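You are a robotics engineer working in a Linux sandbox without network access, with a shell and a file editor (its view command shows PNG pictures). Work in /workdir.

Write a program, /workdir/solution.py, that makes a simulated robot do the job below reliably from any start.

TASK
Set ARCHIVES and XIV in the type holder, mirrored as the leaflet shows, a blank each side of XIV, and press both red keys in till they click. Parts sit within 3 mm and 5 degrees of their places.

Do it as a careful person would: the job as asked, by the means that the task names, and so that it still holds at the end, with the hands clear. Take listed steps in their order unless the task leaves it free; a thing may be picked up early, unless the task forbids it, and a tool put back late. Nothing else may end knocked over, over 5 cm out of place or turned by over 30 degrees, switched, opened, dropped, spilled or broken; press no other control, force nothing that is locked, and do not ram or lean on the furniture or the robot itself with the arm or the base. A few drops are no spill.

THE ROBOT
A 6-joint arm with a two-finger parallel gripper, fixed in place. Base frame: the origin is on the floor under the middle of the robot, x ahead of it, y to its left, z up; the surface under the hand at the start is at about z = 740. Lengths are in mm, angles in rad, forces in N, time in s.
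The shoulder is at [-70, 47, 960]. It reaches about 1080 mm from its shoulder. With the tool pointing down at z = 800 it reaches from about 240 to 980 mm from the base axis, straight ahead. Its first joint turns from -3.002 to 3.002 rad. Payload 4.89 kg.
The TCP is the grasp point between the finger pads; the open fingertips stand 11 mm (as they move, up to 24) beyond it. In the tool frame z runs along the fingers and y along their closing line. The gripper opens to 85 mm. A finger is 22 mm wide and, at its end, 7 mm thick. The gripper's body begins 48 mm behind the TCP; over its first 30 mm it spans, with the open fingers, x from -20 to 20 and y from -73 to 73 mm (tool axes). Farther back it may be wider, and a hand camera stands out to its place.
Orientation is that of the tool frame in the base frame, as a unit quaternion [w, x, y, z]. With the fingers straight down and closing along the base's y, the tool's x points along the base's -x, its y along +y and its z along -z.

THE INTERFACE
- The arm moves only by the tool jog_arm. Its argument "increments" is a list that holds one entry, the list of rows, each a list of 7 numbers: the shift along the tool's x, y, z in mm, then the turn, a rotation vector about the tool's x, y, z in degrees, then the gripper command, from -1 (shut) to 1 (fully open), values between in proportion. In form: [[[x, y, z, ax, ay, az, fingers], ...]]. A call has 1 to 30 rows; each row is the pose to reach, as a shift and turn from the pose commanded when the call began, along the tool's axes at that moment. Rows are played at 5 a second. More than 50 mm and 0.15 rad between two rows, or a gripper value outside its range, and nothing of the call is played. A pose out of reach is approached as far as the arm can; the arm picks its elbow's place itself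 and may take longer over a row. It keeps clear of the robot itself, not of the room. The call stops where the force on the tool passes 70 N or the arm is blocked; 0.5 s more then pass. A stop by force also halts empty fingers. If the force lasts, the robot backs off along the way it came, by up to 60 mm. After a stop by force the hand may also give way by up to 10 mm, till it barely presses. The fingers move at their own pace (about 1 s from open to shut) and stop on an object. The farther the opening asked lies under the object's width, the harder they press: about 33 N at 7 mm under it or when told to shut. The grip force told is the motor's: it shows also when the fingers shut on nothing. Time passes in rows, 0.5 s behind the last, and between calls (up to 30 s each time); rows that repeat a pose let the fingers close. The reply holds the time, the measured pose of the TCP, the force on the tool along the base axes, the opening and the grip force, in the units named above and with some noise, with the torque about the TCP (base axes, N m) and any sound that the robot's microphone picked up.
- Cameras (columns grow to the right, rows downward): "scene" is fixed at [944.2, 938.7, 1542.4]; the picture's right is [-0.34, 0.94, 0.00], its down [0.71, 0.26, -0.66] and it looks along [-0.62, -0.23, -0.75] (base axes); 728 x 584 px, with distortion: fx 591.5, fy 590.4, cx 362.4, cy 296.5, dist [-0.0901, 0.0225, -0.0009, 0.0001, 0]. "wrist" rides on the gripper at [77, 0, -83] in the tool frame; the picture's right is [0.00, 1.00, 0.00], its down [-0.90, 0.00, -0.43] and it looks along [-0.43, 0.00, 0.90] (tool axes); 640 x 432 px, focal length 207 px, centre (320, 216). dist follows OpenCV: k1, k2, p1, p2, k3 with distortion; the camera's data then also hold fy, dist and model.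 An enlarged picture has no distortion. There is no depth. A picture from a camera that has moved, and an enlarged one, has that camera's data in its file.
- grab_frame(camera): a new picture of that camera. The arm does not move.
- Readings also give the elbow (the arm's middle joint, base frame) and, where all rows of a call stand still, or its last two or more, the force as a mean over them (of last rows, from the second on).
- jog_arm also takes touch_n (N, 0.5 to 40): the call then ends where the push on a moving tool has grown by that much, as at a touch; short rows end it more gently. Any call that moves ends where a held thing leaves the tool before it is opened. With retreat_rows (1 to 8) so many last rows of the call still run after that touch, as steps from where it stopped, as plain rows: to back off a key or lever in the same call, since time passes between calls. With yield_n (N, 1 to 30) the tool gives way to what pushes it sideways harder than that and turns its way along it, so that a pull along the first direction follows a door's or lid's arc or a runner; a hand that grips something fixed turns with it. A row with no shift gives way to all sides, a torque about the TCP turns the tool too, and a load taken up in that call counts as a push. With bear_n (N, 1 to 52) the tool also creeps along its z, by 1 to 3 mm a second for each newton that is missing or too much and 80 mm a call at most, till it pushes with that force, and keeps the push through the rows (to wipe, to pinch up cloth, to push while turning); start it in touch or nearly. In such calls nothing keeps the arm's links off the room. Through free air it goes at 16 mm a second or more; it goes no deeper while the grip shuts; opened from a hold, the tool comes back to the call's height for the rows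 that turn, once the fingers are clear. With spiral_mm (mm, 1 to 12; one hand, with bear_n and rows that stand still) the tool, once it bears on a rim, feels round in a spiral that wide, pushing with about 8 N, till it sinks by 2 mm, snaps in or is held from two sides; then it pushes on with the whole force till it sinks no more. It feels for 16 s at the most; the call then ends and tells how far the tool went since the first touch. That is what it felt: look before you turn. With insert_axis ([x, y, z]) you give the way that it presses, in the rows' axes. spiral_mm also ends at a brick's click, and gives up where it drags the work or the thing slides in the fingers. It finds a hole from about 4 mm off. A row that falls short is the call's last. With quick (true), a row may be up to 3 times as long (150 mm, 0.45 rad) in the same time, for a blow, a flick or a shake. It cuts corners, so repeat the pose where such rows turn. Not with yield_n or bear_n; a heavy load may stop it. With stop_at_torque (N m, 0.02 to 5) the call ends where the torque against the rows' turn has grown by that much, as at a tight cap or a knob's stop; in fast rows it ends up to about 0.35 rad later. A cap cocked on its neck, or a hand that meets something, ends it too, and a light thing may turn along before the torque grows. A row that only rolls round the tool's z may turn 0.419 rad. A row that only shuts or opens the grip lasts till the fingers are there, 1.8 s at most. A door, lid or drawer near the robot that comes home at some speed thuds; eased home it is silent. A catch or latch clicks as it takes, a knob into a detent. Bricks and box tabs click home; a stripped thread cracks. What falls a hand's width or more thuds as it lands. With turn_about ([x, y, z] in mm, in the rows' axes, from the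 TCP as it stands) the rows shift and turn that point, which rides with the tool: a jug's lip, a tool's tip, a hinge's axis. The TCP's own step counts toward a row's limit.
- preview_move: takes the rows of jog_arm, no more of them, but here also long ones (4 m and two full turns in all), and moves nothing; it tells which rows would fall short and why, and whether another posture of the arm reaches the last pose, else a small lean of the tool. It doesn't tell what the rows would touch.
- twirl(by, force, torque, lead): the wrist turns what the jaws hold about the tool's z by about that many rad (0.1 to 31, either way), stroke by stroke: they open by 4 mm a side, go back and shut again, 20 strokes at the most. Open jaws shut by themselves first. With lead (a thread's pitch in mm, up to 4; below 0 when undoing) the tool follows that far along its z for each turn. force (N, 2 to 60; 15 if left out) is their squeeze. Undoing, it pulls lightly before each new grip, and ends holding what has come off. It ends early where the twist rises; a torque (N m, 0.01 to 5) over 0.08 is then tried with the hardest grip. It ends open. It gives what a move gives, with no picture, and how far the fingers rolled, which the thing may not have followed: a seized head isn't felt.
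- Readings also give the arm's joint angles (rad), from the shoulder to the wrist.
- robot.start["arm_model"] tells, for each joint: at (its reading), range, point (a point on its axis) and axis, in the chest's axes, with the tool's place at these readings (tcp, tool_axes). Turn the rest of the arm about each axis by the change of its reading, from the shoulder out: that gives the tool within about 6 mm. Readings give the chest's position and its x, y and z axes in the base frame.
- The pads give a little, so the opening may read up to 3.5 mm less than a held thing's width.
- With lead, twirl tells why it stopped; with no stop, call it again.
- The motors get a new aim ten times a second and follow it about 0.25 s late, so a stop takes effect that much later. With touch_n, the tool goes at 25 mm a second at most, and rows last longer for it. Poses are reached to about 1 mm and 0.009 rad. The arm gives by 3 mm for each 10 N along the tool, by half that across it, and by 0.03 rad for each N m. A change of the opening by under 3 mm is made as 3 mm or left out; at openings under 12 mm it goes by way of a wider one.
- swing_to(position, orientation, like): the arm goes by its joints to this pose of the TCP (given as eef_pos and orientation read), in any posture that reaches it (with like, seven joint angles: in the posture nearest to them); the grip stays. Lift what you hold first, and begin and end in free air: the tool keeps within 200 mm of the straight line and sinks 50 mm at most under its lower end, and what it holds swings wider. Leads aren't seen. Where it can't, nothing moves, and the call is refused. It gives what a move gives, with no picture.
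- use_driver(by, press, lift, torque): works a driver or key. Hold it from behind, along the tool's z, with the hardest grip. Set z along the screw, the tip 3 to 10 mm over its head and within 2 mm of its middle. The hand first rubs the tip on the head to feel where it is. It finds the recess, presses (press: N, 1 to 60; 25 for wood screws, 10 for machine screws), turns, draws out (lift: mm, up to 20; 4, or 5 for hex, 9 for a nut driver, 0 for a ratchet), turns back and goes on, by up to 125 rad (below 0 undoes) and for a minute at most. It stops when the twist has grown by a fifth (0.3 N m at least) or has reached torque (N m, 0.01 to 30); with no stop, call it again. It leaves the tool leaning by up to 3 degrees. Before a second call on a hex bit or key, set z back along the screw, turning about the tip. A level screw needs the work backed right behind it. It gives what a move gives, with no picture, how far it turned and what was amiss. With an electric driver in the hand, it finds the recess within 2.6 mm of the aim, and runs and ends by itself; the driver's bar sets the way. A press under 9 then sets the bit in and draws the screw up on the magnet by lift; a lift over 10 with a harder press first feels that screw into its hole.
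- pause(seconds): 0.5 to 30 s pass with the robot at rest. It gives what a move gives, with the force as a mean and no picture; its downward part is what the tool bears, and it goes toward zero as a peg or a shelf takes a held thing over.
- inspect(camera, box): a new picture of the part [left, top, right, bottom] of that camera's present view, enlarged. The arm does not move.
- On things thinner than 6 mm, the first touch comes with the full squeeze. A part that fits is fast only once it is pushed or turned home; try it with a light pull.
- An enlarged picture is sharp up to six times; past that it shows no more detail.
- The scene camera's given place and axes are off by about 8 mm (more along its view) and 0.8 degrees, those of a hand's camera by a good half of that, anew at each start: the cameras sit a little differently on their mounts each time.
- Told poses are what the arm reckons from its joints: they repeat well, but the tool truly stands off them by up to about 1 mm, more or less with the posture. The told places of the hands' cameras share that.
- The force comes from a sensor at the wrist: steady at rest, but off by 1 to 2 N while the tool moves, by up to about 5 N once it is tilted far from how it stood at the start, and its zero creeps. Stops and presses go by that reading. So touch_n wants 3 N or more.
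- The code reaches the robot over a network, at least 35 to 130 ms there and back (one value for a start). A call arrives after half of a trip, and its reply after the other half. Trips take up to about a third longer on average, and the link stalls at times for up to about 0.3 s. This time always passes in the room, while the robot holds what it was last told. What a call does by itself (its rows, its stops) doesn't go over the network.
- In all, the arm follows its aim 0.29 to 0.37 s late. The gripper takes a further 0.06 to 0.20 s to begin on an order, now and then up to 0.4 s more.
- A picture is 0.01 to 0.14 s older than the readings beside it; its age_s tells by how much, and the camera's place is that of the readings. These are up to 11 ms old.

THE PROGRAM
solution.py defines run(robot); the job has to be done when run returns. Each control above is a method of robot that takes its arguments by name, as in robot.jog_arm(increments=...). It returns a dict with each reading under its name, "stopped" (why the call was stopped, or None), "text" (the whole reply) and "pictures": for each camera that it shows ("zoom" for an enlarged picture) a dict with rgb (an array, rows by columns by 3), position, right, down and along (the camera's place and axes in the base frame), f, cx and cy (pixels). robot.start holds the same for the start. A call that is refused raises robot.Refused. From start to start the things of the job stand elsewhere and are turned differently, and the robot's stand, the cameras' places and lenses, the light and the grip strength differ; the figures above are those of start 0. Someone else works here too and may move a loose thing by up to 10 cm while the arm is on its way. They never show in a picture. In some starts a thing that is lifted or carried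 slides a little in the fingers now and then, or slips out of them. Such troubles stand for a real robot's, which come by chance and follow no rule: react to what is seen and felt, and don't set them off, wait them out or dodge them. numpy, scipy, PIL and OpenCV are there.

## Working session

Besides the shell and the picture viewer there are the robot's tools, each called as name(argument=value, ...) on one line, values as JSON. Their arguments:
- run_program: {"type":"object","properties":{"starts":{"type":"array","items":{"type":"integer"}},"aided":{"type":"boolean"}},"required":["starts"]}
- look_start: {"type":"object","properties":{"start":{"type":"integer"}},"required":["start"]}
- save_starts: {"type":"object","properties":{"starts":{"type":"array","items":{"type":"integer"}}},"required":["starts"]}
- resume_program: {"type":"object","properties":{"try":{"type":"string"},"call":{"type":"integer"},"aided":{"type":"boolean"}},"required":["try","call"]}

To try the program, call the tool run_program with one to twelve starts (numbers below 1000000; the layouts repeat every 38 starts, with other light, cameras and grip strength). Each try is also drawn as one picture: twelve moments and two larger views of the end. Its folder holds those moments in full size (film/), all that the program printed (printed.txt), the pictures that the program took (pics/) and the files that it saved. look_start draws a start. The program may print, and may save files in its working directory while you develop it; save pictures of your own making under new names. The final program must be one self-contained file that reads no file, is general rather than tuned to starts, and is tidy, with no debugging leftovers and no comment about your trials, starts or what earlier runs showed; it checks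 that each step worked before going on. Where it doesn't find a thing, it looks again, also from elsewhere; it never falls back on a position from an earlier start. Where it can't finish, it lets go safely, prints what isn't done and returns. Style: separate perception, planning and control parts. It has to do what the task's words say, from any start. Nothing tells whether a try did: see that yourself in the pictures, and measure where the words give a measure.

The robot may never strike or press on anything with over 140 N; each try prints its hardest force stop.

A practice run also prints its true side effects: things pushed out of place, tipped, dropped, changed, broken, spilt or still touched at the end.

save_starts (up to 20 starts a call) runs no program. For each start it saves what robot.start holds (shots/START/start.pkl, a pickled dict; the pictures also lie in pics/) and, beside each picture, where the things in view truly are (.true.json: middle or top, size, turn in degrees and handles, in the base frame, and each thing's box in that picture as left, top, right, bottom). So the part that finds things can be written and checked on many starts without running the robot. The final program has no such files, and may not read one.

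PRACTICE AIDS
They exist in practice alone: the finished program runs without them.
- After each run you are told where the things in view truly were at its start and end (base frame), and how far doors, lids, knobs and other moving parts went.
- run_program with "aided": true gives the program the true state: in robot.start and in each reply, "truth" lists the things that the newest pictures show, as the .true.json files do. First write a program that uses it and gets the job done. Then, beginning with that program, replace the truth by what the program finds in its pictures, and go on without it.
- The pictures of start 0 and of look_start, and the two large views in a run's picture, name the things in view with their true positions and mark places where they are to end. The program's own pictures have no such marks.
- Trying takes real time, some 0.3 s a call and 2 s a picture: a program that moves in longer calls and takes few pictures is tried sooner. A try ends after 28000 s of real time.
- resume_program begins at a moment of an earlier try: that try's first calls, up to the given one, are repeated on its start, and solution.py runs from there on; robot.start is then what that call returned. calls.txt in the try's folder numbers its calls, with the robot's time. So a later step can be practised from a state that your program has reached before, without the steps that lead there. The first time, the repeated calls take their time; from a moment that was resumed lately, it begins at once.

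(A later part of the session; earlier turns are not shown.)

```bash
cd /workdir && ls -la . dev dev/src && wc -l dev/src/* && cat dev/build.py && cat dev/src/a_model.py
```

```text
.:
total 120
drwxr-xr-x  7 agent agent  4096 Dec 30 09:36 .
drwxr-xr-x 22 root  root   4096 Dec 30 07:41 ..
drwxr-xr-x  4 agent agent  4096 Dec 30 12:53 dev
drwxr-xr-x  2 agent agent  4096 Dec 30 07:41 pics
drwxr-xr-x 30 agent agent  4096 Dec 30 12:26 runs
drwxr-xr-x 25 agent agent  4096 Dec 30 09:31 shots
-rw-r--r--  1 agent agent 92567 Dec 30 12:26 solution.py
drwxr-xr-x  3 agent agent  4096 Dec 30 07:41 start0

dev:
total 17392
drwxr-xr-x 4 agent agent     4096 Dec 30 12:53 .
drwxr-xr-x 7 agent agent     4096 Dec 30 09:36 ..
drwxr-xr-x 2 agent agent     4096 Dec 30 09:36 __pycache__
-rw-r--r-- 1 agent agent     3418 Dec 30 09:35 base.py
-rw-r--r-- 1 agent agent     8802 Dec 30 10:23 bench.pkl
-rw-r--r-- 1 agent agent    27215 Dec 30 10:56 bench_all.pkl
-rw-r--r-- 1 agent agent      441 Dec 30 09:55 build.py
-rw-r--r-- 1 agent agent      869 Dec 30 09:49 chroma.py
-rw-r--r-- 1 agent agent     3061 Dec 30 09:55 glyph_block.txt
-rw-r--r-- 1 agent agent     6864 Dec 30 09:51 glyphs.pkl
-rw-r--r-- 1 agent agent     2553 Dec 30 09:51 glyphs.py
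-rw-r--r-- 1 agent agent      264 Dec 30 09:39 he0.npy
-rw-r--r-- 1 agent agent  2434804 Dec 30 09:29 leaf.png
-rw-r--r-- 1 agent agent      747 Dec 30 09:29 leaf.py
-rw-r--r-- 1 agent agent    93308 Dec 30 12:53 lib.py
-rw-r--r-- 1 agent agent  2904199 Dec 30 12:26 m.png
-rw-r--r-- 1 agent agent   861978 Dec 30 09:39 m2.png
-rw-r--r-- 1 agent agent     2978 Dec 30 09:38 meas.py
-rw-r--r-- 1 agent agent     1371 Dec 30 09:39 meas2.py
-rw-r--r-- 1 agent agent      620 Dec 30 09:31 mont.py
-rw-r--r-- 1 agent agent     5102 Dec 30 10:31 mounts.pkl
-rw-r--r-- 1 agent agent 11248593 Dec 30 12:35 probe_all.pkl
drwxr-xr-x 2 agent agent     4096 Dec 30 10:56 src
-rw-r--r-- 1 agent agent     1225 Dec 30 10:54 t_all_bench.py
-rw-r--r-- 1 agent agent     1338 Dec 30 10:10 t_bench.py
-rw-r--r-- 1 agent agent      732 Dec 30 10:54 t_c.py
-rw-r--r-- 1 agent agent      902 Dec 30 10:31 t_cal.py
-rw-r--r-- 1 agent agent     1130 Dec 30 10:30 t_cal2.py
-rw-r--r-- 1 agent agent     1090 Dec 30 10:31 t_col.py
-rw-r--r-- 1 agent agent     1140 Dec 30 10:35 t_glyph.py
-rw-r--r-- 1 agent agent     1231 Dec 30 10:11 t_leaf.py
-rw-r--r-- 1 agent agent      430 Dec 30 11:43 t_leaf2.py
-rw-r--r-- 1 agent agent      395 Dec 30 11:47 t_leaf3.py
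-rw-r--r-- 1 agent agent     1377 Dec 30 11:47 t_leaf4.py
-rw-r--r-- 1 agent agent     1454 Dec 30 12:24 t_leaf5.py
-rw-r--r-- 1 agent agent     2031 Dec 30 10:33 t_parts.py
-rw-r--r-- 1 agent agent     2219 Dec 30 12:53 t_plan.py
-rw-r--r-- 1 agent agent     1849 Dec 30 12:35 t_probe.py
-rw-r--r-- 1 agent agent      493 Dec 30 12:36 t_probe2.py
-rw-r--r-- 1 agent agent     1562 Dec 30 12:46 t_probe3.py
-rw-r--r-- 1 agent agent      326 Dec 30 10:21 t_prof.py
-rw-r--r-- 1 agent agent     1241 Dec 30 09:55 t_scene.py
-rw-r--r-- 1 agent agent     1784 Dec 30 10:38 t_steel.py
-rw-r--r-- 1 agent agent     1365 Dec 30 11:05 t_why.py
-rw-r--r-- 1 agent agent     1825 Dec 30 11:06 t_why2.py
-rw-r--r-- 1 agent agent     1071 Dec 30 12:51 t_why3.py
-rw-r--r-- 1 agent agent      906 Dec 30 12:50 t_why4.py
-rw-r--r-- 1 agent agent     1349 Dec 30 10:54 util.py
-rw-r--r-- 1 agent agent     2975 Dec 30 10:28 x_data.py
-rw-r--r-- 1 agent agent     3367 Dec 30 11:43 x_leaf.py
-rw-r--r-- 1 agent agent     1832 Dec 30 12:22 x_leaf2.py
-rw-r--r-- 1 agent agent     2149 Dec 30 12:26 x_leaf3.py
-rw-r--r-- 1 agent agent      787 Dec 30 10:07 x_log.py
-rw-r--r-- 1 agent agent      707 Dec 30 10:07 x_over.py
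-rw-r--r-- 1 agent agent     2134 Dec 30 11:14 x_probe.py
-rw-r--r-- 1 agent agent     4924 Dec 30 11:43 x_trace.py

dev/src:
total 120
drwxr-xr-x 2 agent agent  4096 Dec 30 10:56 .
drwxr-xr-x 4 agent agent  4096 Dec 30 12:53 ..
-rw-r--r-- 1 agent agent  9736 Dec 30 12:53 a_model.py
-rw-r--r-- 1 agent agent 13599 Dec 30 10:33 b_view.py
-rw-r--r-- 1 agent agent  8790 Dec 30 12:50 c_scene.py
-rw-r--r-- 1 agent agent 11745 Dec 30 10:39 d_parts.py
-rw-r--r-- 1 agent agent 12451 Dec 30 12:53 e_arm.py
-rw-r--r-- 1 agent agent 13414 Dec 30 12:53 f_grasp.py
-rw-r--r-- 1 agent agent  4465 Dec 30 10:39 g_control.py
-rw-r--r-- 1 agent agent  7407 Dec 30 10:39 h_survey.py
-rw-r--r-- 1 agent agent  8649 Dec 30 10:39 i_job.py
  259 dev/src/a_model.py
  298 dev/src/b_view.py
  166 dev/src/c_scene.py
  236 dev/src/d_parts.py
  255 dev/src/e_arm.py
  275 dev/src/f_grasp.py
   92 dev/src/g_control.py
  152 dev/src/h_survey.py
  194 dev/src/i_job.py
 1927 total
import glob,sys
def source(extra=()):
    s=''.join(open(f).read() for f in sorted(glob.glob('/workdir/dev/src/[a-y]_*.py')))
    return s.replace('@GLYPHS@\n',open('/workdir/dev/glyph_block.txt').read())
if __name__=='__main__':
    s=source(); open('/workdir/dev/lib.py','w').write(s)
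    if len(sys.argv)>1:
        extra=''.join(open(f).read() for f in sys.argv[1:] if f!='final')
        open('/workdir/solution.py','w').write(s+extra)
"""Set ARCHIVES and XIV in the type holder, mirrored, and lock both lines with the red keys.

Parts of this file: models of the things, geometry, perception, planning, control, and the job.
Lengths are in mm and angles in rad; a pose is a 4x4 matrix, in the base frame unless named.
"""
import itertools
import re
from collections import Counter
from dataclasses import dataclass, field, replace
from functools import lru_cache

import cv2
import numpy as np
from scipy import ndimage, optimize, spatial
from scipy.spatial.transform import Rotation

# =================================================================================================
# Models of the things
# =================================================================================================

TABLE_Z = 740.0

# The holder's frame lies in the middle of its top: x runs from the red seats along the channels,
# y points to the side marked HEAD.
HOLDER_SIZE = np.array([208.0, 106.8, 18.0])
CHANNEL_Y = (24.4, -24.4)
CHANNEL_LENGTH, CHANNEL_WIDTH, CHANNEL_DEPTH = 179.4, 26.6, 10.0
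SEAT_LENGTH = 16.0

TRAY_SIZE = np.array([232.0, 182.0, 10.0])
TRAY_RIM, TRAY_FLOOR = 7.0, 5.0
HAMPER_SIZE, CLOTH_BULGE = (170.0, 210.0, 90.0), 40.0

# The leaflet's sheet and its darker patches: left, top, right, bottom, grey level.
LEAFLET_SIZE, LEAFLET_SLOPE = (420.0, 300.0), np.radians(60)
LEAFLET_PRINT = [(12, 7, 188, 26, .55), (14, 81, 138, 141, .55), (150, 83, 273, 142, .8),
                 (168, 79, 264, 98, .4), (285, 80, 407, 140, .8), (334, 102, 368, 120, .4),
                 (59, 213, 144, 293, .8), (70, 204, 84, 269, .3), (151, 200, 274, 260, .55),
                 (160, 204, 266, 221, .35), (287, 203, 409, 266, .52), (295, 213, 401, 228, .35),
                 (283, 163, 409, 176, .6)]

# A part's frame lies in its middle and is the holder's when the part is set: x along the line,
# y to the head of the glyph, z up. O and T are spare letters that stay where they are.
LETTER_WIDTH = dict(A=23.2, R=23.7, C=19.7, H=24.6, I=12.1, V=22.6, E=20.2, S=15.8, X=22.9,
                    O=22.1, T=21.3)
SIZE = {letter: np.array([width, 25.3, 23.0]) for letter, width in LETTER_WIDTH.items()}
SIZE.update(blank=np.array([52.2, 25.3, 19.5]), key=np.array([15.0, 25.0, 28.0]))
RELIEF = 2.0
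KEY_NOSE_LENGTH, KEY_NOSE_WIDTH = 7.0, 10.0
SAME_BOTH_WAYS = ("I", "blank", "key")

# Each line from the closed end of its channel to the red seat, as the leaflet shows.
LINES = (("A", "R", "C", "H", "I", "V", "E", "S", "key"), ("blank", "X", "I", "V", "blank", "key"))
SLOTS = [(line, index) for line, kinds in enumerate(LINES) for index in range(len(kinds))]

@GLYPHS@

# The hand, in the tool frame.
PAD_WIDTH, PAD_THICKNESS, PAD_LENGTH, FULL_GAP = 22.0, 7.5, 37.0, 85.0
CAMERA_PLACE = (77.0, 0.0, -83.0)
CAMERA_PITCH = np.radians(25.45)


def fingertip_z(gap):
    """How far the fingertips stand beyond the TCP; the fingers swing on 57.5 mm links."""
    return np.sqrt(57.5 ** 2 - (gap / 2 - 5.7) ** 2) - 33.0


def glyph_outlines(letter):
    """The glyph's outlines in mm, each running with the raised face on its left."""
    return [np.array([pair.split(",") for pair in outline.split()], float) / 10
            for outline in GLYPHS[letter].split("|")]


# =================================================================================================
# Geometry
# =================================================================================================

UP = np.array([0.0, 0.0, 1.0])


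def pose_of(position=(0, 0, 0), rotation=None):
    pose = np.eye(4)
    pose[:3, 3] = position
    if rotation is not None:
        pose[:3, :3] = rotation
    return pose


def rotation_by(vector):
    return Rotation.from_rotvec(vector).as_matrix()


def level_pose(position, yaw):
    return pose_of(position, rotation_by(yaw * UP))


def yaw_of(pose):
    return np.arctan2(pose[1, 0], pose[0, 0])


def inverse(pose):
    return np.linalg.inv(pose)


def apply(pose, points):
    return np.asarray(points, float) @ pose[:3, :3].T + pose[:3, 3]


def shifted(pose, shift):
    """The pose (or stack of poses) moved by a shift along the base axes."""
    moved = pose.copy()
    moved[..., :3, 3] += shift
    return moved


def nudged(pose, twist):
    """The pose shifted by twist[:3] and turned about its own origin by twist[3:]."""
    return pose_of(pose[:3, 3] + twist[:3], rotation_by(twist[3:]) @ pose[:3, :3])


def offset(pose, other):
    """Distance and angle between two poses."""
    turn = Rotation.from_matrix(pose[:3, :3].T @ other[:3, :3])
    return np.linalg.norm(pose[:3, 3] - other[:3, 3]), turn.magnitude()


def unit(vectors):
    return vectors / np.maximum(np.linalg.norm(vectors, axis=-1, keepdims=True), 1e-9)


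def dot(one, other):
    return (one * other).sum(axis=-1)


def grid(half_x, half_y, step):
    """Points of the plane z = 0 round the origin, as an array of rows (y) by columns (x)."""
    xs, ys = (np.arange(-round(half / step), round(half / step) + 1) * step
              for half in (half_x, half_y))
    x, y = np.meshgrid(xs, ys)
    return np.stack([x, y, np.zeros_like(x)], axis=-1)


def in_rectangle(points, half_x, half_y):
    return (abs(points[..., 0]) <= half_x) & (abs(points[..., 1]) <= half_y)


@dataclass
class Box:
    pose: np.ndarray
    half: np.ndarray

    def corners(self):
        return apply(self.pose, list(itertools.product(*[(-h, h) for h in self.half])))

    def local(self, points):
        """Points in the box's frame, as three rows: x, y and z."""
        axes = self.pose[:3, :3].T
        return axes @ points.reshape(-1, 3).T - axes @ self.pose[:3, 3:]

    def distance(self, points):
        """Distance of points from the box; negative inside."""
        x, y, z = abs(self.local(points)) - self.half[:, None]
        outside = np.sqrt(np.maximum(x, 0) ** 2 + np.maximum(y, 0) ** 2 + np.maximum(z, 0) ** 2)
        return (outside + np.minimum(np.maximum(np.maximum(x, y), z), 0)).reshape(points.shape[:-1])

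    def hides(self, eye, points):
        """Whether the box lies between the eye and each point."""
        start, half = self.local(eye), self.half[:, None]
        ray = self.local(points) - start
        ray[abs(ray) < 1e-9] = 1e-9
        one, other = (-half - start) / ray, (half - start) / ray
        enter, leave = np.minimum(one, other).max(axis=0), np.maximum(one, other).min(axis=0)
        return ((enter < leave) & (enter < 1) & (leave > 0)).reshape(points.shape[:-1])

    def grown(self, margin):
        return Box(self.pose, self.half + margin)


def box_between(pose, low, high):
    """The box with these opposite corners in the frame of the pose."""
    low, high = np.array(low, float), np.array(high, float)
    return Box(pose @ pose_of((low + high) / 2), abs(high - low) / 2)


@dataclass(eq=False)
class Part:
    """A letter, blank or key where it was last seen, with how well its edges matched."""
    kind: str
    pose: np.ndarray
    share: float = 0.0
    evidence: float = 0.0

    @property
    def position(self):
        return self.pose[:3, 3]

    def box(self):
        return Box(self.pose, SIZE[self.kind] / 2)


def half_height(kind, rotation):
    """Height of a part's middle over its lowest corner."""
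    return abs(rotation[2, :3]) @ SIZE[kind] / 2


def resting_rotations():
    """The rotations with which a part lies on each of its faces, upright first."""
    return [rotation_by(np.multiply(turn, np.pi / 2))
            for turn in ((0, 0, 0), (0, 1, 0), (0, -1, 0), (1, 0, 0), (-1, 0, 0), (2, 0, 0))]


def face_down(pose):
    """The number of the resting rotation that is nearest to how a part lies."""
    return int(np.argmax([face[2] @ pose[2, :3] for face in resting_rotations()]))


def resting_pose(kind, rotation, point, floor):
    return pose_of((*point[:2], floor + half_height(kind, rotation)), rotation)


def holder_boxes(holder):
    """The holder's floor and walls."""
    x, y, height = HOLDER_SIZE / [2, 2, 1]
    end, (head, foot), side = CHANNEL_LENGTH / 2, CHANNEL_Y, CHANNEL_WIDTH / 2
    spans = [(-x, head + side, x, y), (-x, foot + side, x, head - side), (-x, -y, x, foot - side),
             (-x, -y, -end, y), (end, -y, x, y)]
    return ([box_between(holder, (-x, -y, -height), (x, y, -CHANNEL_DEPTH))]
            + [box_between(holder, (x0, y0, -height), (x1, y1, 0)) for x0, y0, x1, y1 in spans])


def tray_boxes(tray):
    """A tray's floor and rims; its frame lies in the middle of its underside."""
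    x, y, height = TRAY_SIZE / [2, 2, 1]
    spans = [(-x, -y, x, TRAY_RIM - y), (-x, y - TRAY_RIM, x, y),
             (-x, -y, TRAY_RIM - x, y), (x - TRAY_RIM, -y, x, y)]
    return ([box_between(tray, (-x, -y, 0), (x, y, TRAY_FLOOR))]
            + [box_between(tray, (x0, y0, 0), (x1, y1, height)) for x0, y0, x1, y1 in spans])


def sheet_pose(leaflet):
    """The frame of the leaflet's sheet, from that of the middle of its lower edge."""
    return leaflet @ pose_of(rotation=rotation_by([LEAFLET_SLOPE, 0, 0]))


def leaflet_boxes(leaflet):
    """The leaflet's sheet, and the space under it that its stand takes."""
    width, height = LEAFLET_SIZE
    return [box_between(sheet_pose(leaflet), (-width / 2, 0, -6), (width / 2, height + 7, 0)),
            box_between(leaflet, (-width / 2, 80, 0), (width / 2, 230, 120))]


def place_in_line(line, index):
    """Where a part belongs in the holder's frame; the line's play is shared out evenly."""
    kinds = LINES[line]
    widths = [SIZE[kind][0] for kind in kinds]
    play = (CHANNEL_LENGTH - sum(widths)) / (len(kinds) + 1)
    x = CHANNEL_LENGTH / 2 - sum(widths[:index]) - widths[index] / 2 - play * (index + 1)
    return pose_of((x, CHANNEL_Y[line], SIZE[kinds[index]][2] / 2 - CHANNEL_DEPTH))
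```

```bash
cd /workdir && cat dev/src/b_view.py dev/src/c_scene.py
```

```text
# =================================================================================================
# Perception: pictures and edge fitting
# =================================================================================================

class View:
    """A picture with its camera's pose, its colour maps and what of the hand stands in it."""

    def __init__(self, picture, camera=None, hand=()):
        axes = np.column_stack([picture["right"], picture["down"], picture["along"]])
        told = pose_of(picture["position"], Rotation.from_matrix(axes).as_matrix())
        self.camera = told if camera is None else camera
        self.hand = list(hand)
        self.focal = np.array([picture["f"], picture.get("fy", picture["f"])], float)
        self.centre = np.array([picture["cx"], picture["cy"]], float) - 0.5
        self.radial = np.array(picture.get("dist", np.zeros(5)), float)[:2]
        rgb = cv2.GaussianBlur(np.asarray(picture["rgb"], np.float32), (0, 0), 0.7)
        self.size = np.array(rgb.shape[1::-1])
        self.lab = cv2.cvtColor(rgb / 255, cv2.COLOR_RGB2Lab) * np.float32([1, 1.5, 1.5])
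        red, green, blue = np.log(rgb + 8).transpose(2, 0, 1)
        # Ratios of the colours hardly change in a shadow. Warmth grows from steel over felt to
        # wood; tint is high on brass and low on red.
        self.light = np.ascontiguousarray(green)
        self.warmth = red - blue
        self.tint = 2 * green - red - blue

    @property
    def eye(self):
        return self.camera[:3, 3]

    def project(self, points):
        local = (points - self.eye) @ self.camera[:3, :3]
        depth = local[..., 2:]
        flat = np.where(depth > 1, local[..., :2] / np.maximum(depth, 1), 1e3)
        if self.radial.any():
            square = np.minimum((flat ** 2).sum(axis=-1, keepdims=True), 1.5)
            flat = flat * (1 + self.radial[0] * square + self.radial[1] * square ** 2)
        return flat * self.focal + self.centre

    def rays(self):
        """The direction in which each pixel looks, but for distortion."""
        pixels = np.stack(np.meshgrid(*map(np.arange, self.size)), axis=-1)
        flat = (pixels - self.centre) / self.focal
        return np.concatenate([flat, np.ones_like(flat[..., :1])], axis=-1) @ self.camera[:3, :3].T

    def along_ray(self, points, z):
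        """Where the lines of sight through some points reach a height."""
        rays = points - self.eye
        return self.eye + rays * (z - self.eye[2]) / rays[..., 2:]

    def middle_at(self, z):
        """The point at a height that shows in the middle of the picture."""
        flat = (self.size / 2 - self.centre) / self.focal
        return self.along_ray(apply(self.camera, (*flat, 1)), z)

    def pixels_per_mm(self, point):
        return self.focal[0] / max((point - self.eye) @ self.camera[:3, 2], 1)

    def shows(self, points, blockers=(), border=2):
        """Whether each point lies in the picture and is hidden by neither hand nor blockers."""
        pixels = self.project(points)
        shown = ((pixels >= border) & (pixels <= self.size - 1 - border)).all(axis=-1)
        for box in itertools.chain(self.hand, blockers):
            shown &= ~box.hides(self.eye, points)
        return shown

    def sample(self, image, points):
        """The values of one of the maps at a 2-D array of points."""
        return sample_pixels(image, self.project(points))


def sample_pixels(image, pixels):
    pixels = np.clip(pixels, -1e4, 1e4).astype(np.float32)
    return cv2.remap(image, pixels, None, cv2.INTER_LINEAR, borderMode=cv2.BORDER_REPLICATE)


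def hand_boxes(tool, gap):
    """Boxes round the fingers and the gripper's body."""
    tip, inner = fingertip_z(gap), gap / 2
    boxes = [box_between(tool, (-24, -75, -48), (24, 75, -110))]
    for side in (-1, 1):
        boxes += [box_between(tool, (-12, side * (inner + .6), tip + .8),
                              (12, side * (inner + 9), tip - 20)),
                  box_between(tool, (-12, side * (inner + .6), tip - 10),
                              (12, side * (inner + 17), tip - 40)),
                  box_between(tool, (-21, side * (inner - 2), tip - 34),
                              (21, side * max(inner + 40, 66), -60))]
    return boxes


@dataclass
class Edges:
    """Points on a model's edges, with the edge's direction and the normals of its two faces."""
    points: np.ndarray
    along: np.ndarray
    faces: np.ndarray
    glyph: np.ndarray


def edges_from(segments, spacing):
    """Edges from segments (start, end, normal of one face, of the other, belongs to a glyph)."""
    rows = []
    for start, end, one, other, glyph in segments:
        start, end = np.array(start, float), np.array(end, float)
        length = np.linalg.norm(end - start)
        count = int(round(length / spacing - (0 if glyph else 0.5)))
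        rows += [(start + (end - start) * (i + 0.5) / count, (end - start) / length,
                  (one, other), glyph) for i in range(count)]
    return Edges(*(np.array(column) for column in zip(*rows)))


def flat_outline(corners, z, glyph=False):
    """Segments round a level polygon that is seen from above."""
    return [((*a, z), (*b, z), UP, UP, glyph) for a, b in zip(corners, np.roll(corners, -1, 0))]


def rectangle(half_x, half_y, y=0.0):
    return np.array([(-half_x, -half_y), (half_x, -half_y), (half_x, half_y),
                     (-half_x, half_y)]) + (0, y)


def body_profile(kind):
    """The x-z outline of a part's body, anticlockwise; the body is this drawn out along y."""
    x, _, z = SIZE[kind] / 2
    if kind == "key":
        nose, shoulder = KEY_NOSE_WIDTH / 2, KEY_NOSE_LENGTH - z
        return np.array([(-nose, -z), (nose, -z), (x, shoulder), (x, z), (-x, z), (-x, shoulder)])
    top = z - RELIEF if kind in GLYPHS else z
    return np.array([(-x, -z), (x, -z), (x, top), (-x, top)])


def body_corners(kind):
    return np.array([(x, side * SIZE[kind][1] / 2, z)
                     for x, z in body_profile(kind) for side in (-1, 1)])


@lru_cache(None)
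def part_edges(kind):
    profile, y = body_profile(kind), SIZE[kind][1] / 2
    following = np.roll(profile, -1, 0)
    normals = unit(np.array([(dz, 0, -dx) for dx, dz in following - profile]))
    segments = []
    for i, ((x0, z0), (x1, z1)) in enumerate(zip(profile, following)):
        segments.append(((x0, -y, z0), (x0, y, z0), normals[i - 1], normals[i], False))
        segments += [((x0, side * y, z0), (x1, side * y, z1), normals[i], (0, side, 0), False)
                     for side in (-1, 1)]
    if kind in GLYPHS:
        for outline in glyph_outlines(kind):
            segments += flat_outline(outline, SIZE[kind][2] / 2, glyph=True)
    return edges_from(segments, 1.6)


@lru_cache(None)
def holder_edges():
    bevel = 0.4
    segments = flat_outline(rectangle(*HOLDER_SIZE[:2] / 2 - bevel / 2), 0)
    for y in CHANNEL_Y:
        segments += flat_outline(
            rectangle(CHANNEL_LENGTH / 2 + bevel, CHANNEL_WIDTH / 2 + bevel, y), 0)
    return edges_from(segments, 3.0)


@lru_cache(None)
def tray_edges():
    return edges_from(flat_outline(rectangle(*TRAY_SIZE[:2] / 2 - TRAY_RIM), TRAY_FLOOR + 1), 6.0)


@dataclass
class Matches:
    """Where one view shows a model's edge points: pixel, normal there, and the edge's contrast."""
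    view: View
    index: np.ndarray
    pixels: np.ndarray
    normals: np.ndarray
    contrast: np.ndarray
    scale: float

    def misses(self, edges, pose):
        """Distances in mm from the model's edge points to the edges found."""
        projected = self.view.project(apply(pose, edges.points[self.index]))
        return ((projected - self.pixels) * self.normals).sum(axis=1) / self.scale

    def weights(self):
        return np.clip(self.contrast / 2.5, 0, 1) ** 2


def match_edges(edges, pose, view, reach, blockers=()):
    """Look across each visible edge point, up to `reach` mm, for the strongest change of colour."""
    points = apply(pose, edges.points)
    facing = np.einsum("nfk,nk->nf", edges.faces @ pose[:3, :3].T, unit(view.eye - points))
    grazing = (facing.min(axis=1) > 0) & (facing.min(axis=1) < 0.2)
    index = np.flatnonzero((facing.max(axis=1) > 0.05) & ~grazing & view.shows(points, blockers, 4))
    if len(index) < 4:
        return None
    points = points[index]
    scale = view.pixels_per_mm(points.mean(axis=0))
    pixels = view.project(points)
    along = unit(view.project(points + edges.along[index] @ pose[:3, :3].T) - pixels)
    normals = np.column_stack([-along[:, 1], along[:, 0]])
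    span = max(reach * scale, 2.0)
    steps = np.arange(-np.ceil(2 * span) - 7, np.ceil(2 * span) + 8) / 2
    across = pixels[:, None] + steps[:, None] * normals[:, None]
    profile = sum(sample_pixels(view.lab, across + k * along[:, None]) for k in (-1.5, 0, 1.5)) / 3
    slope = 2 * ndimage.gaussian_filter1d(profile, 0.8, axis=1, order=1, mode="nearest")
    strength = np.linalg.norm(slope, axis=2)
    glyph = edges.glyph[index]
    strength[glyph] *= slope[glyph, :, 0] < 0
    # Smoothing again makes one edge of the two flanks of a thin highlight on a bevel.
    strength = ndimage.gaussian_filter1d(strength, 3.0, axis=1, mode="nearest")
    best = (strength * np.exp(-0.5 * (steps / span) ** 2))[:, 6:-6].argmax(axis=1) + 6
    before, peak, after = (strength[np.arange(len(index)), best + k] for k in (-1, 0, 1))
    fine = np.clip((after - before) / np.maximum(2 * (2 * peak - before - after), 1e-6), -1.5, 1.5)
    found = pixels + (steps[best] + fine / 2)[:, None] * normals
    return Matches(view, index, found, normals, peak, scale)


def freedoms(shifts, turns=(), axes=np.eye(3)):
    """Twists that a fit may use, from (axis number, spread) pairs; turns in degrees."""
    return np.array([np.r_[axes[:, axis] * spread, 0, 0, 0] for axis, spread in shifts]
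                    + [np.r_[0, 0, 0, axes[:, axis] * np.radians(spread)] for axis, spread in turns])


FLAT = freedoms([(0, 20), (1, 20)], [(2, 20)])
LEVEL = freedoms([(0, 20), (1, 20), (2, 4)], [(2, 20)])
FREE = freedoms([(0, 20), (1, 20), (2, 10)], [(0, 15), (1, 15), (2, 20)])


def fit_pose(edges, pose, views, free, reaches, blockers=()):
    """Move a model along the twists `free` till its edges lie on those of the views.

    Gives the pose and the share of the visible edge points that found an edge in their place.
    """
    amounts, matches = np.zeros(len(free)), []

    def misses(trial):
        moved = nudged(pose, trial @ free)
        return np.concatenate([match.misses(edges, moved) for match in matches])

    for reach in reaches:
        current = nudged(pose, amounts @ free)
        matches = [match for view in views
                   if (match := match_edges(edges, current, view, reach, blockers))]
        if not matches:
            return pose, 0.0
        contrast = np.concatenate([match.weights() for match in matches])
        blur = np.concatenate([np.full(len(match.index), 1 / match.scale) for match in matches])
        tolerance = np.maximum(reach / 3, 0.6 * blur)
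        miss = misses(amounts)
        jacobian = np.column_stack([(misses(amounts + 0.01 * step) - miss) / 0.01
                                    for step in np.eye(len(free))])
        change = np.zeros(len(free))
        for _ in range(6):
            left = miss + jacobian @ change
            weight = contrast / (1 + (left / tolerance) ** 2) ** 2 / (2 * tolerance) ** 2
            change = -np.linalg.solve(jacobian.T * weight @ jacobian + np.eye(len(free)),
                                      jacobian.T @ (weight * miss) + amounts)
        amounts = amounts + change
    hit = abs(misses(amounts)) < np.maximum(0.45, blur)
    return nudged(pose, amounts @ free), float(np.mean(hit * np.minimum(4 * contrast, 1)))


def edge_evidence(edges, pose, views, blockers=()):
    """The count of visible edge points that lie on an edge, less a part of those that do not."""
    matches = [match for view in views if (match := match_edges(edges, pose, view, 1.0, blockers))]
    return sum((np.exp(-(match.misses(edges, pose) / 0.5) ** 2) * np.minimum(match.contrast, 1)
                - 0.35).sum() for match in matches)


def calibrate_mount(mount, holder, views):
    """Fit the hand camera's mount and the holder's pose to views from all round.

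    Gives both, and the median miss of the holder's edges; the views get the new mount.
    """
    edges = holder_edges()
    spread = np.r_[np.full(3, 3.5), np.radians([.4, .4, .4]), 30, 30, 0.5, np.radians(20)]

    def unpack(amounts):
        values = amounts * spread
        fitted = nudged(mount, values[:6])
        for view in views:
            view.camera = view.tool @ fitted
        return fitted, nudged(holder, np.r_[values[6:9], 0, 0, values[9]])

    def misses(amounts):
        pose = unpack(amounts)[1]
        miss = np.concatenate([match.misses(edges, pose) * match.weights() for match in matches])
        return np.r_[miss / (1 + (miss / 0.5) ** 2) ** 0.25, 1.5 * amounts]

    # The fit starts from the edges that each view shows by itself, whatever the mount's error.
    amounts = np.zeros(len(spread))
    starts = [fit_pose(edges, holder, [view], LEVEL, (10, 7, 5, 3, 2))[0] for view in views]
    for reach in (2.0, 2.0, 1.5, 1.0):
        matches = [match for view, start in zip(views, starts)
                   if (match := match_edges(edges, start, view, reach))]
        amounts = optimize.least_squares(misses, amounts).x
        starts = [unpack(amounts)[1]] * len(views)
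    return (*unpack(amounts), float(np.median(abs(misses(amounts)))))


# =================================================================================================
# Perception: holder, trays, leaflet and clutter
# =================================================================================================

def rotated_search(layers, patterns, half, step, yaws):
    """Best response over the yaws at each cell of some maps, and the yaw that gives it.

    `patterns` gives, for points in the sought thing's frame, one filter for each layer.
    """
    cells = grid(half, half, step)
    responses = np.array([
        sum(cv2.filter2D(np.float32(layer), -1, np.float32(kernel), borderType=cv2.BORDER_REPLICATE)
            for layer, kernel in zip(layers, patterns(cells @ rotation_by(yaw * UP))))
        for yaw in yaws])
    return responses.max(axis=0), yaws[responses.argmax(axis=0)]


def contrast_filter(plus, minus):
    return plus / plus.sum() - minus / minus.sum()


def top_view(views, centre, half, step, blockers=()):
    """Level cells round a point, their warmth (1 on wood) and tint, and whether a view shows them."""
    cells = grid(half, half, step) + centre
    total = np.zeros((3, *cells.shape[:2]), np.float32)
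    for view in views:
        blur = max(0.4 * step * view.pixels_per_mm(np.asarray(centre)), 0.3)
        warmth, tint = (view.sample(cv2.GaussianBlur(layer, (0, 0), blur), cells)
                        for layer in (view.warmth, view.tint))
        shown = view.shows(cells, blockers)
        if shown.any():
            wood = np.percentile(warmth[shown], 60)
            total += np.array([warmth / wood, tint, np.ones_like(tint)]) * shown
    return cells, *(total[:2] / np.maximum(total[2], 1)), total[2] > 0


def holder_patterns(points):
    x, y = HOLDER_SIZE[:2] / 2
    in_line = abs(abs(points[..., 1]) - CHANNEL_Y[0])
    channels = (in_line < CHANNEL_WIDTH / 2 + 3) & (abs(points[..., 0]) < CHANNEL_LENGTH / 2 + 3)
    frame = in_rectangle(points, x - 1, y - 1) & ~channels
    around = in_rectangle(points, x + 16, y + 16) & ~in_rectangle(points, x + 2, y + 2)
    seats = (in_line < 12) & (abs(points[..., 0] + (CHANNEL_LENGTH - SEAT_LENGTH) / 2) < 9)
    near_seats = (in_line < 24) & (abs(points[..., 0]) < x) & ~seats
    return contrast_filter(around, frame), 0.7 * contrast_filter(seats, near_seats)


def find_holder(views, centre, half):
    """The pose of the steel frame with two red seats in the square round a point, or None."""
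    step, top = 3.0, (*centre[:2], TABLE_Z + HOLDER_SIZE[2])
    cells, warmth, tint, shown = top_view(views, top, half, step)
    layers = np.where(shown, np.clip(warmth, 0, 1), 0.6), np.clip(-tint / 0.5, 0, 1)
    response, yaw = rotated_search(layers, holder_patterns, 140, step,
                                   np.radians(np.arange(0, 360, 4)))
    best = np.unravel_index(response.argmax(), response.shape)
    return level_pose(cells[best], yaw[best]) if response[best] > 0.6 else None


def tray_patterns(points):
    x, y = TRAY_SIZE[:2] / 2 - TRAY_RIM
    inside = in_rectangle(points, x - 2, y - 2) & ~in_rectangle(points, x - 22, y - 22)
    around = in_rectangle(points, x + 18, y + 18) & ~in_rectangle(points, x + 2, y + 2)
    return [contrast_filter(around, inside)]


def find_trays(views, centre, half, blockers):
    """Poses of the two felt-lined trays in the square round a point, as far as they are seen."""
    step, floor = 4.0, (*centre[:2], TABLE_Z + TRAY_FLOOR)
    cells, warmth, _, shown = top_view(views, floor, half, step, blockers)
    layer = np.where(shown, np.clip(warmth, 0.3, 0.9), 0.75)
    response, yaw = rotated_search([layer], tray_patterns, 170, step,
                                   np.radians(np.arange(0, 180, 3)))
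    trays = []
    while response.max() > 0.15 and len(trays) < 2:
        best = np.unravel_index(response.argmax(), response.shape)
        tray = level_pose(cells[best] - TRAY_FLOOR * UP, yaw[best])
        trays.append(fit_pose(tray_edges(), tray, views, FLAT, (8, 6, 4), blockers)[0])
        response[np.linalg.norm(cells - cells[best], axis=-1) < TRAY_SIZE[1]] = 0
    return trays


def leaflet_pattern(step):
    """Points on the leaflet's sheet, in the frame of its lower edge, and their grey levels."""
    width, height = (int(side) for side in LEAFLET_SIZE)
    sheet = np.ones((height, width), np.float32)
    for left, top, right, bottom, grey in LEAFLET_PRINT:
        sheet[top:bottom, left:right] = grey
    sheet = cv2.GaussianBlur(np.log(sheet), (0, 0), step / 3)
    rows, columns = np.mgrid[step // 2 + 2:height - 2:step, step // 2 + 2:width - 2:step]
    points = np.stack([columns - width / 2 - 3, height + 6 - rows, 0 * rows], axis=-1)
    return apply(sheet_pose(np.eye(4)), points.reshape(-1, 3)), sheet[rows, columns].ravel()


def correlation(values, pattern, weights):
    """Weighted correlation of each row of values with a pattern."""
    total = np.maximum(weights.sum(axis=-1, keepdims=True), 1e-6)
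    values, pattern = (array - (array * weights).sum(axis=-1, keepdims=True) / total
                       for array in (values, pattern))
    power = (weights * values ** 2).sum(axis=-1) * (weights * pattern ** 2).sum(axis=-1)
    return (weights * values * pattern).sum(axis=-1) / np.sqrt(power + 1e-6)


def print_maps(view, blur):
    """The view's brightness, evened out against glare, and which pixels the hand leaves free."""
    free = np.float32(view.shows(view.eye + 500 * view.rays()))
    wide = cv2.GaussianBlur(view.light * free, (0, 0), 14) / (cv2.GaussianBlur(free, (0, 0), 14) + 1e-3)
    return cv2.GaussianBlur(np.tanh((view.light - wide) / 0.2), (0, 0), blur), free


def find_leaflet(views, centre, half):
    """The leaflet's pose in the square round a point, found by its print, or None."""

    def agreement(places, yaw, points, grey, maps):
        turn, score, seen = rotation_by(yaw * UP), 0, 0
        for view, layers in zip(views, maps):
            pixels = view.project(places[:, None] + points @ turn.T)
            light, free = (sample_pixels(layer, pixels) for layer in layers)
            facing = unit(view.eye - places) @ turn @ sheet_pose(np.eye(4))[:3, 2] > 0.1
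            score += correlation(light, grey, free) * free.mean(axis=1) * facing
            seen += free.mean(axis=1)
        return score / np.maximum(seen, 0.4 * len(views))

    def refined(place, step):
        def loss(values):
            return -agreement(np.array([(*values[:2], TABLE_Z)]), values[2] / 200, *pattern, maps)[0]

        pattern, maps = leaflet_pattern(step), [print_maps(view, step / 6) for view in views]
        results = [optimize.minimize(loss, start, method="Nelder-Mead", options=dict(
            initial_simplex=start + np.vstack([np.zeros(3), step * np.eye(3)]), xatol=0.3, fatol=0.01))
            for start in place]
        return min(results, key=lambda result: result.fun)

    places = (grid(half, half, 18) + (*centre[:2], TABLE_Z)).reshape(-1, 3)
    coarse = *leaflet_pattern(28), [print_maps(view, 5) for view in views]
    candidates = []
    for yaw in np.radians(np.arange(0, 360, 7.5)):
        score = agreement(places, yaw, *coarse)
        candidates.append((score.max(), *places[score.argmax(), :2], 200 * yaw))
    best = refined([refined(np.array(sorted(candidates)[-6:])[:, 1:], 16).x], 6)
    return level_pose((*best.x[:2], TABLE_Z), best.x[2] / 200) if -best.fun > 0.4 else None


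def find_hampers(views, centre, half, blockers):
    """Boxes round hampers of yellow cloth. The near rim cuts the cloth off in a straight line."""
    step, (depth, width, height) = 4.0, HAMPER_SIZE
    cells, _, tint, _ = top_view(views, (*centre[:2], TABLE_Z + height), half, step, blockers)
    yellow = cv2.morphologyEx(np.uint8(tint > 0.6), cv2.MORPH_CLOSE, np.ones((7, 7), np.uint8))
    yellow = cv2.morphologyEx(yellow, cv2.MORPH_OPEN, np.ones((3, 3), np.uint8))
    boxes = []
    for outline in cv2.findContours(yellow, cv2.RETR_EXTERNAL, cv2.CHAIN_APPROX_SIMPLE)[0]:
        if cv2.contourArea(outline) * step ** 2 < 0.2 * depth * width:
            continue
        columns, rows = cv2.approxPolyDP(cv2.convexHull(outline), 1.5, True)[:, 0].T
        corners = cells[rows, columns]
        inward = np.cross(UP, np.roll(corners, -1, 0) - corners)
        rim = dot(inward, unit(corners - views[0].eye)).argmax()
        frame = level_pose(corners[rim], np.arctan2(inward[rim, 1], inward[rim, 0]))
        x, y, _ = apply(inverse(frame), corners).T
        slack = max(width - np.ptp(y), 10)
        boxes += [box_between(frame, (x.min() - 8, y.min() - slack, -height),
                              (x.min() + depth, y.max() + slack, 0)),
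                  box_between(frame, (x.min() + 25, y.min(), 0),
                              (x.min() + depth, y.max(), CLOTH_BULGE))]
    return boxes
```

```bash
cd /workdir && cat dev/src/d_parts.py
```

```text
# =================================================================================================
# Perception: letters, blanks and keys
# =================================================================================================

WIDE_REACH, NEAR_REACH = (4, 2.5, 1.5, 1), (1.5, 1, 1)


def material_of(kind):
    return {"blank": "steel", "key": "red"}.get(kind, "brass")


def material_map(view, material):
    """How much each pixel looks like a material, from 0 to 1."""
    if material == "steel":
        coldest = np.percentile(view.warmth, 0.5)
        return np.clip(1.2 - (view.warmth - coldest) / 0.2, 0, 1)
    if material == "red":
        return np.clip((-view.tint - 0.3) / 0.3, 0, 1)
    return np.clip((view.tint - 0.5) / 0.3, 0, 1)


@lru_cache(None)
def glyph_image(letter, blur):
    """The glyph at ten pixels a millimetre, round pixel (200, 200)."""
    image = np.zeros((401, 401), np.float32)
    cv2.fillPoly(image, [np.int32(outline * 10 + 200.5) for outline in glyph_outlines(letter)], 1)
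    return cv2.GaussianBlur(image, (0, 0), 10 * blur)


def glyph_pattern(letter, points, blur):
    """The glyph's brightness at points of its plane, and which of them lie over the body."""
    return (sample_pixels(glyph_image(letter, blur), points[..., :2] * 10 + 200).ravel(),
            in_rectangle(points, *SIZE[letter][:2] / 2 - 0.4).ravel())


@lru_cache(None)
def glyph_filters():
    """For each letter and yaw: a zero-mean pattern of unit power, and the body's mask."""
    names = list(itertools.product(GLYPHS, np.radians(np.arange(0, 360, 10))))
    patterns, masks = map(np.float32, zip(*(
        glyph_pattern(letter, grid(17, 17, 1) @ rotation_by(yaw * UP), 0.7) for letter, yaw in names)))
    patterns = (patterns - (dot(patterns, masks) / masks.sum(axis=1))[:, None]) * masks
    return names, unit(patterns), masks


def glyph_likeness(letter, pose, view):
    """Correlation between a letter's glyph and what the view shows in its place."""
    cells = grid(13, 13, 0.35)
    points = apply(pose, cells + SIZE[letter][2] / 2 * UP)
    pattern, on_body = glyph_pattern(letter, cells, 0.3)
    seen = view.sample(view.light - view.tint, points).ravel()
    return float(correlation(seen, pattern, on_body & view.shows(points).ravel()))


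def fitted(kind, pose, views, reaches, blockers=(), free=FLAT):
    """A part fitted to the views' edges, starting from a pose."""
    pose, share = fit_pose(part_edges(kind), pose, views, free, reaches, blockers)
    return Part(kind, pose, share, edge_evidence(part_edges(kind), pose, views, blockers) / len(views))


def find_letters(view, floor_at, blockers):
    """The letters that stand with their glyphs up."""
    height = SIZE["A"][2]
    cells = grid(210, 210, 1) + view.middle_at(TABLE_Z + TRAY_FLOOR + height)
    blur = 0.5 * view.pixels_per_mm(cells[210, 210])
    face = view.sample(cv2.GaussianBlur(view.light - view.tint, (0, 0), blur), cells)
    brass = view.sample(material_map(view, "brass"), cells) * view.shows(cells, blockers)
    likely = (ndimage.uniform_filter(brass, 19) > 0.25) & ndimage.binary_erosion(
        view.shows(cells), iterations=14)
    rows, columns = np.nonzero(likely)
    if not len(rows):
        return []
    windows = np.lib.stride_tricks.sliding_window_view(np.pad(face - face.mean(), 17), (35, 35))
    windows = windows[rows, columns].reshape(len(rows), -1)
    names, patterns, masks = glyph_filters()
    power = windows ** 2 @ masks.T - (windows @ masks.T) ** 2 / masks.sum(axis=1)
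    scores = windows @ patterns.T / np.sqrt(np.maximum(power, 0) + 0.01 * masks.sum(axis=1))
    letters, points = [], cells[rows, columns]
    while scores.max() > 0.62:
        near = np.linalg.norm(points - points[scores.max(axis=1).argmax()], axis=1)
        local, fits = np.flatnonzero(near < 7), []
        for letter, chosen in zip(GLYPHS, np.split(np.arange(len(names)), len(GLYPHS))):
            block = scores[np.ix_(local, chosen)]
            if block.max() < scores.max() - 0.15:
                continue
            cell, turn = np.unravel_index(block.argmax(), block.shape)
            top = view.along_ray(points[local[cell]], floor_at(points[local[cell]]) + height)
            pose = level_pose(top - height / 2 * UP, names[chosen[turn]][1])
            fits += [fitted(letter, pose @ level_pose((0, 0, 0), flip), [view], NEAR_REACH)
                     for flip in (0, np.pi)]
        # The stem of an I is also part of other glyphs, which then explain more edges.
        likeness = np.array([glyph_likeness(fit.kind, fit.pose, view) for fit in fits])
        if likeness.max() > 0.72:
            merit = np.array([fit.evidence for fit in fits]) + 200 * likeness
            letters.append(fits[np.where(likeness > likeness.max() - 0.12, merit, 0).argmax()])
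        scores[near < 14] = 0
    return letters


def find_patches(view, material, floor_at, blockers):
    """Strengths and middles of part-sized patches of a material that no known thing explains."""
    step = 1.5
    cells = grid(210, 210, step) + view.middle_at(TABLE_Z + 20)
    layer = view.sample(material_map(view, material), cells)
    shown = view.shows(cells, blockers)
    if material == "steel":
        x, y = SIZE["blank"][:2] / 2
        strength, _ = rotated_search(
            [np.where(shown, layer, 0.5)],
            lambda points: [contrast_filter(in_rectangle(points, x - 2, y - 3), in_rectangle(
                points, x + 6, y + 6) & ~in_rectangle(points, x + 1.5, y + 1.5))],
            40, step, np.radians(np.arange(0, 180, 10)))
        strength *= shown
    else:
        solid = cv2.morphologyEx(layer * shown, cv2.MORPH_OPEN, np.ones((6, 6), np.uint8))
        strength = cv2.GaussianBlur(solid, (0, 0), 7 / step)
    patches = []
    while strength.max() > 0.45:
        best = np.unravel_index(strength.argmax(), strength.shape)
        patches.append((float(strength[best]), cells[best]))
        strength[np.linalg.norm(cells - cells[best], axis=-1) < 26] = 0
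    if material == "steel":  # Felt has nearly the colour of steel, so the edges count as well.
        for index, (strength, point) in enumerate(patches):
            pose = place_by_outline("blank", np.eye(3), [view], point, floor_at(point))
            patches[index] = (strength + fitted("blank", pose, [view], WIDE_REACH).share - 0.6, point)
    return patches


def place_by_outline(kind, face, views, point, floor):
    """The pose near a point, resting on a face, in which a part best covers its colour."""
    step = 1.5
    cells = grid(60, 60, step) + (*point[:2], floor)
    cells = [view.along_ray(cells + (point[2] - floor) * UP, floor) for view in views]
    layers = [view.sample(material_map(view, material_of(kind)), seen)
              for view, seen in zip(views, cells)]
    best_score, best = -np.inf, None
    for yaw in np.radians(np.arange(0, 180, 12)):
        pose = resting_pose(kind, rotation_by(yaw * UP) @ face, point, floor)
        box = Box(pose, SIZE[kind] / 2)
        if kind == "blank":  # Its sides mirror the surroundings, so only its top counts.
            box = Box(shifted(pose, (pose[2, 3] - floor) * UP), box.half * (abs(face[2]) < 0.5) + 0.1)
        response = 0
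        for view, seen, layer in zip(views, cells, layers):
            inside = box.hides(view.eye, seen)
            ring = ndimage.binary_dilation(inside, iterations=4) & ~inside
            response += cv2.filter2D(layer, -1, np.float32(contrast_filter(inside, ring)))
        response = response[30:-30, 30:-30]
        if response.max() > best_score:
            row, column = np.unravel_index(response.argmax(), response.shape)
            best_score, best = response.max(), shifted(pose, step * np.array([column - 10, row - 10, 0]))
    return best


def same_place(kind, pose, other):
    """Whether two poses put a part the same way, as far as its shape tells."""
    turn = pose[:3, :3].T @ other[:3, :3]
    alike = abs(np.diag(turn)) if kind == "blank" else np.diag(turn).copy()
    if kind in SAME_BOTH_WAYS:
        alike[:2] = abs(alike[:2])
    return alike.min() > 0.9 and offset(pose, other)[0] < 6


def identify(kinds, views, point, floor, blockers):
    """Which of the kinds lies near a point, and how. Gives the part and its lead over any rival."""
    fits = []
    for kind in kinds:
        faces = resting_rotations()
        for face in faces[:1] + faces[1:5:2]:
            start = place_by_outline(kind, face, views, point, floor)
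            tried = []
            for over, quarters in itertools.product((0, np.pi), range(4)):
                turn = rotation_by(quarters * np.pi / 2 * UP) @ start[:3, :3]
                pose = pose_of(start[:3, 3], turn @ rotation_by(over * face[0]))
                if any(same_place(kind, pose, other) for other in tried):
                    continue
                tried.append(pose)
                fits.append(fitted(kind, pose, views, WIDE_REACH, blockers))
    best = max(fits, key=lambda fit: fit.evidence)
    rival = max(fit.evidence for fit in fits
                if fit.kind != best.kind or not same_place(best.kind, best.pose, fit.pose))
    return best, best.evidence - rival


def stands_upright(pose):
    return pose[2, 2] > 0.9


def colour_cover(part, views, blockers=()):
    """The share of a part's uppermost face that has the colour of its material."""
    axis = abs(part.pose[2, :3]).argmax()
    face = np.roll(grid(0.36, 0.36, 0.09) + (0, 0, 0.5 * np.sign(part.pose[2, axis])), axis + 1, -1)
    points = apply(part.pose, face * SIZE[part.kind])
    values = np.concatenate([
        view.sample(material_map(view, material_of(part.kind)), points)[view.shows(points, blockers)]
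        for view in views])
    return float(values.mean()) if len(values) else 0.0


def convincing(part, views, blockers=()):
    """Whether the views bear a fitted part out, by its edges and by its glyph or its colour."""
    if part.kind in GLYPHS and stands_upright(part.pose):
        return part.share > 0.5 and max(glyph_likeness(part.kind, part.pose, view)
                                        for view in views) > 0.65
    return part.share > 0.5 and colour_cover(part, views, blockers) > 0.5


def find_again(part, views, blockers, free=FLAT):
    """The part as the views show it within some millimetres of its last pose, or None."""
    turns = (0, np.pi) if part.kind == "H" and stands_upright(part.pose) else (0,)
    for shifts in (np.zeros((1, 3)), grid(3.5, 3.5, 3.5).reshape(-1, 3)):
        fits = [fitted(part.kind, shifted(part.pose @ level_pose((0, 0, 0), turn), shift), views,
                       WIDE_REACH[1:], blockers, free) for shift in shifts for turn in turns]
        fits = [fit for fit in fits if convincing(fit, views, blockers)]
        if fits:
            return max(fits, key=lambda fit: fit.evidence)
    return None


def find_in_hand(kind, pose, view, blockers):
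    """A held part as the view shows it, or None; it may have slid and turned between the pads."""
    axes = view.tool[:3, :3]

    def attempt(start, slide, turn, reaches):
        free = freedoms([(0, slide), (1, 1), (2, slide)], [(0, 0.5), (1, turn), (2, 0.7)], axes)
        return fitted(kind, start, [view], reaches, blockers, free)

    best = attempt(pose, 0.7, 1.0, WIDE_REACH[1:])
    if best.share < 0.7:
        starts = [nudged(pose, np.r_[axes @ (x, 0, z), axes[:, 1] * np.radians(turn)])
                  for x, z, turn in itertools.product((-4, 0, 4), (0, 4, 8), (-14, 0, 14))]
        slid = max((attempt(start, 5, 10, WIDE_REACH) for start in starts),
                   key=lambda fit: fit.evidence)
        best = slid if slid.evidence > best.evidence + 5 else best
    return best if best.share > 0.45 else None
```

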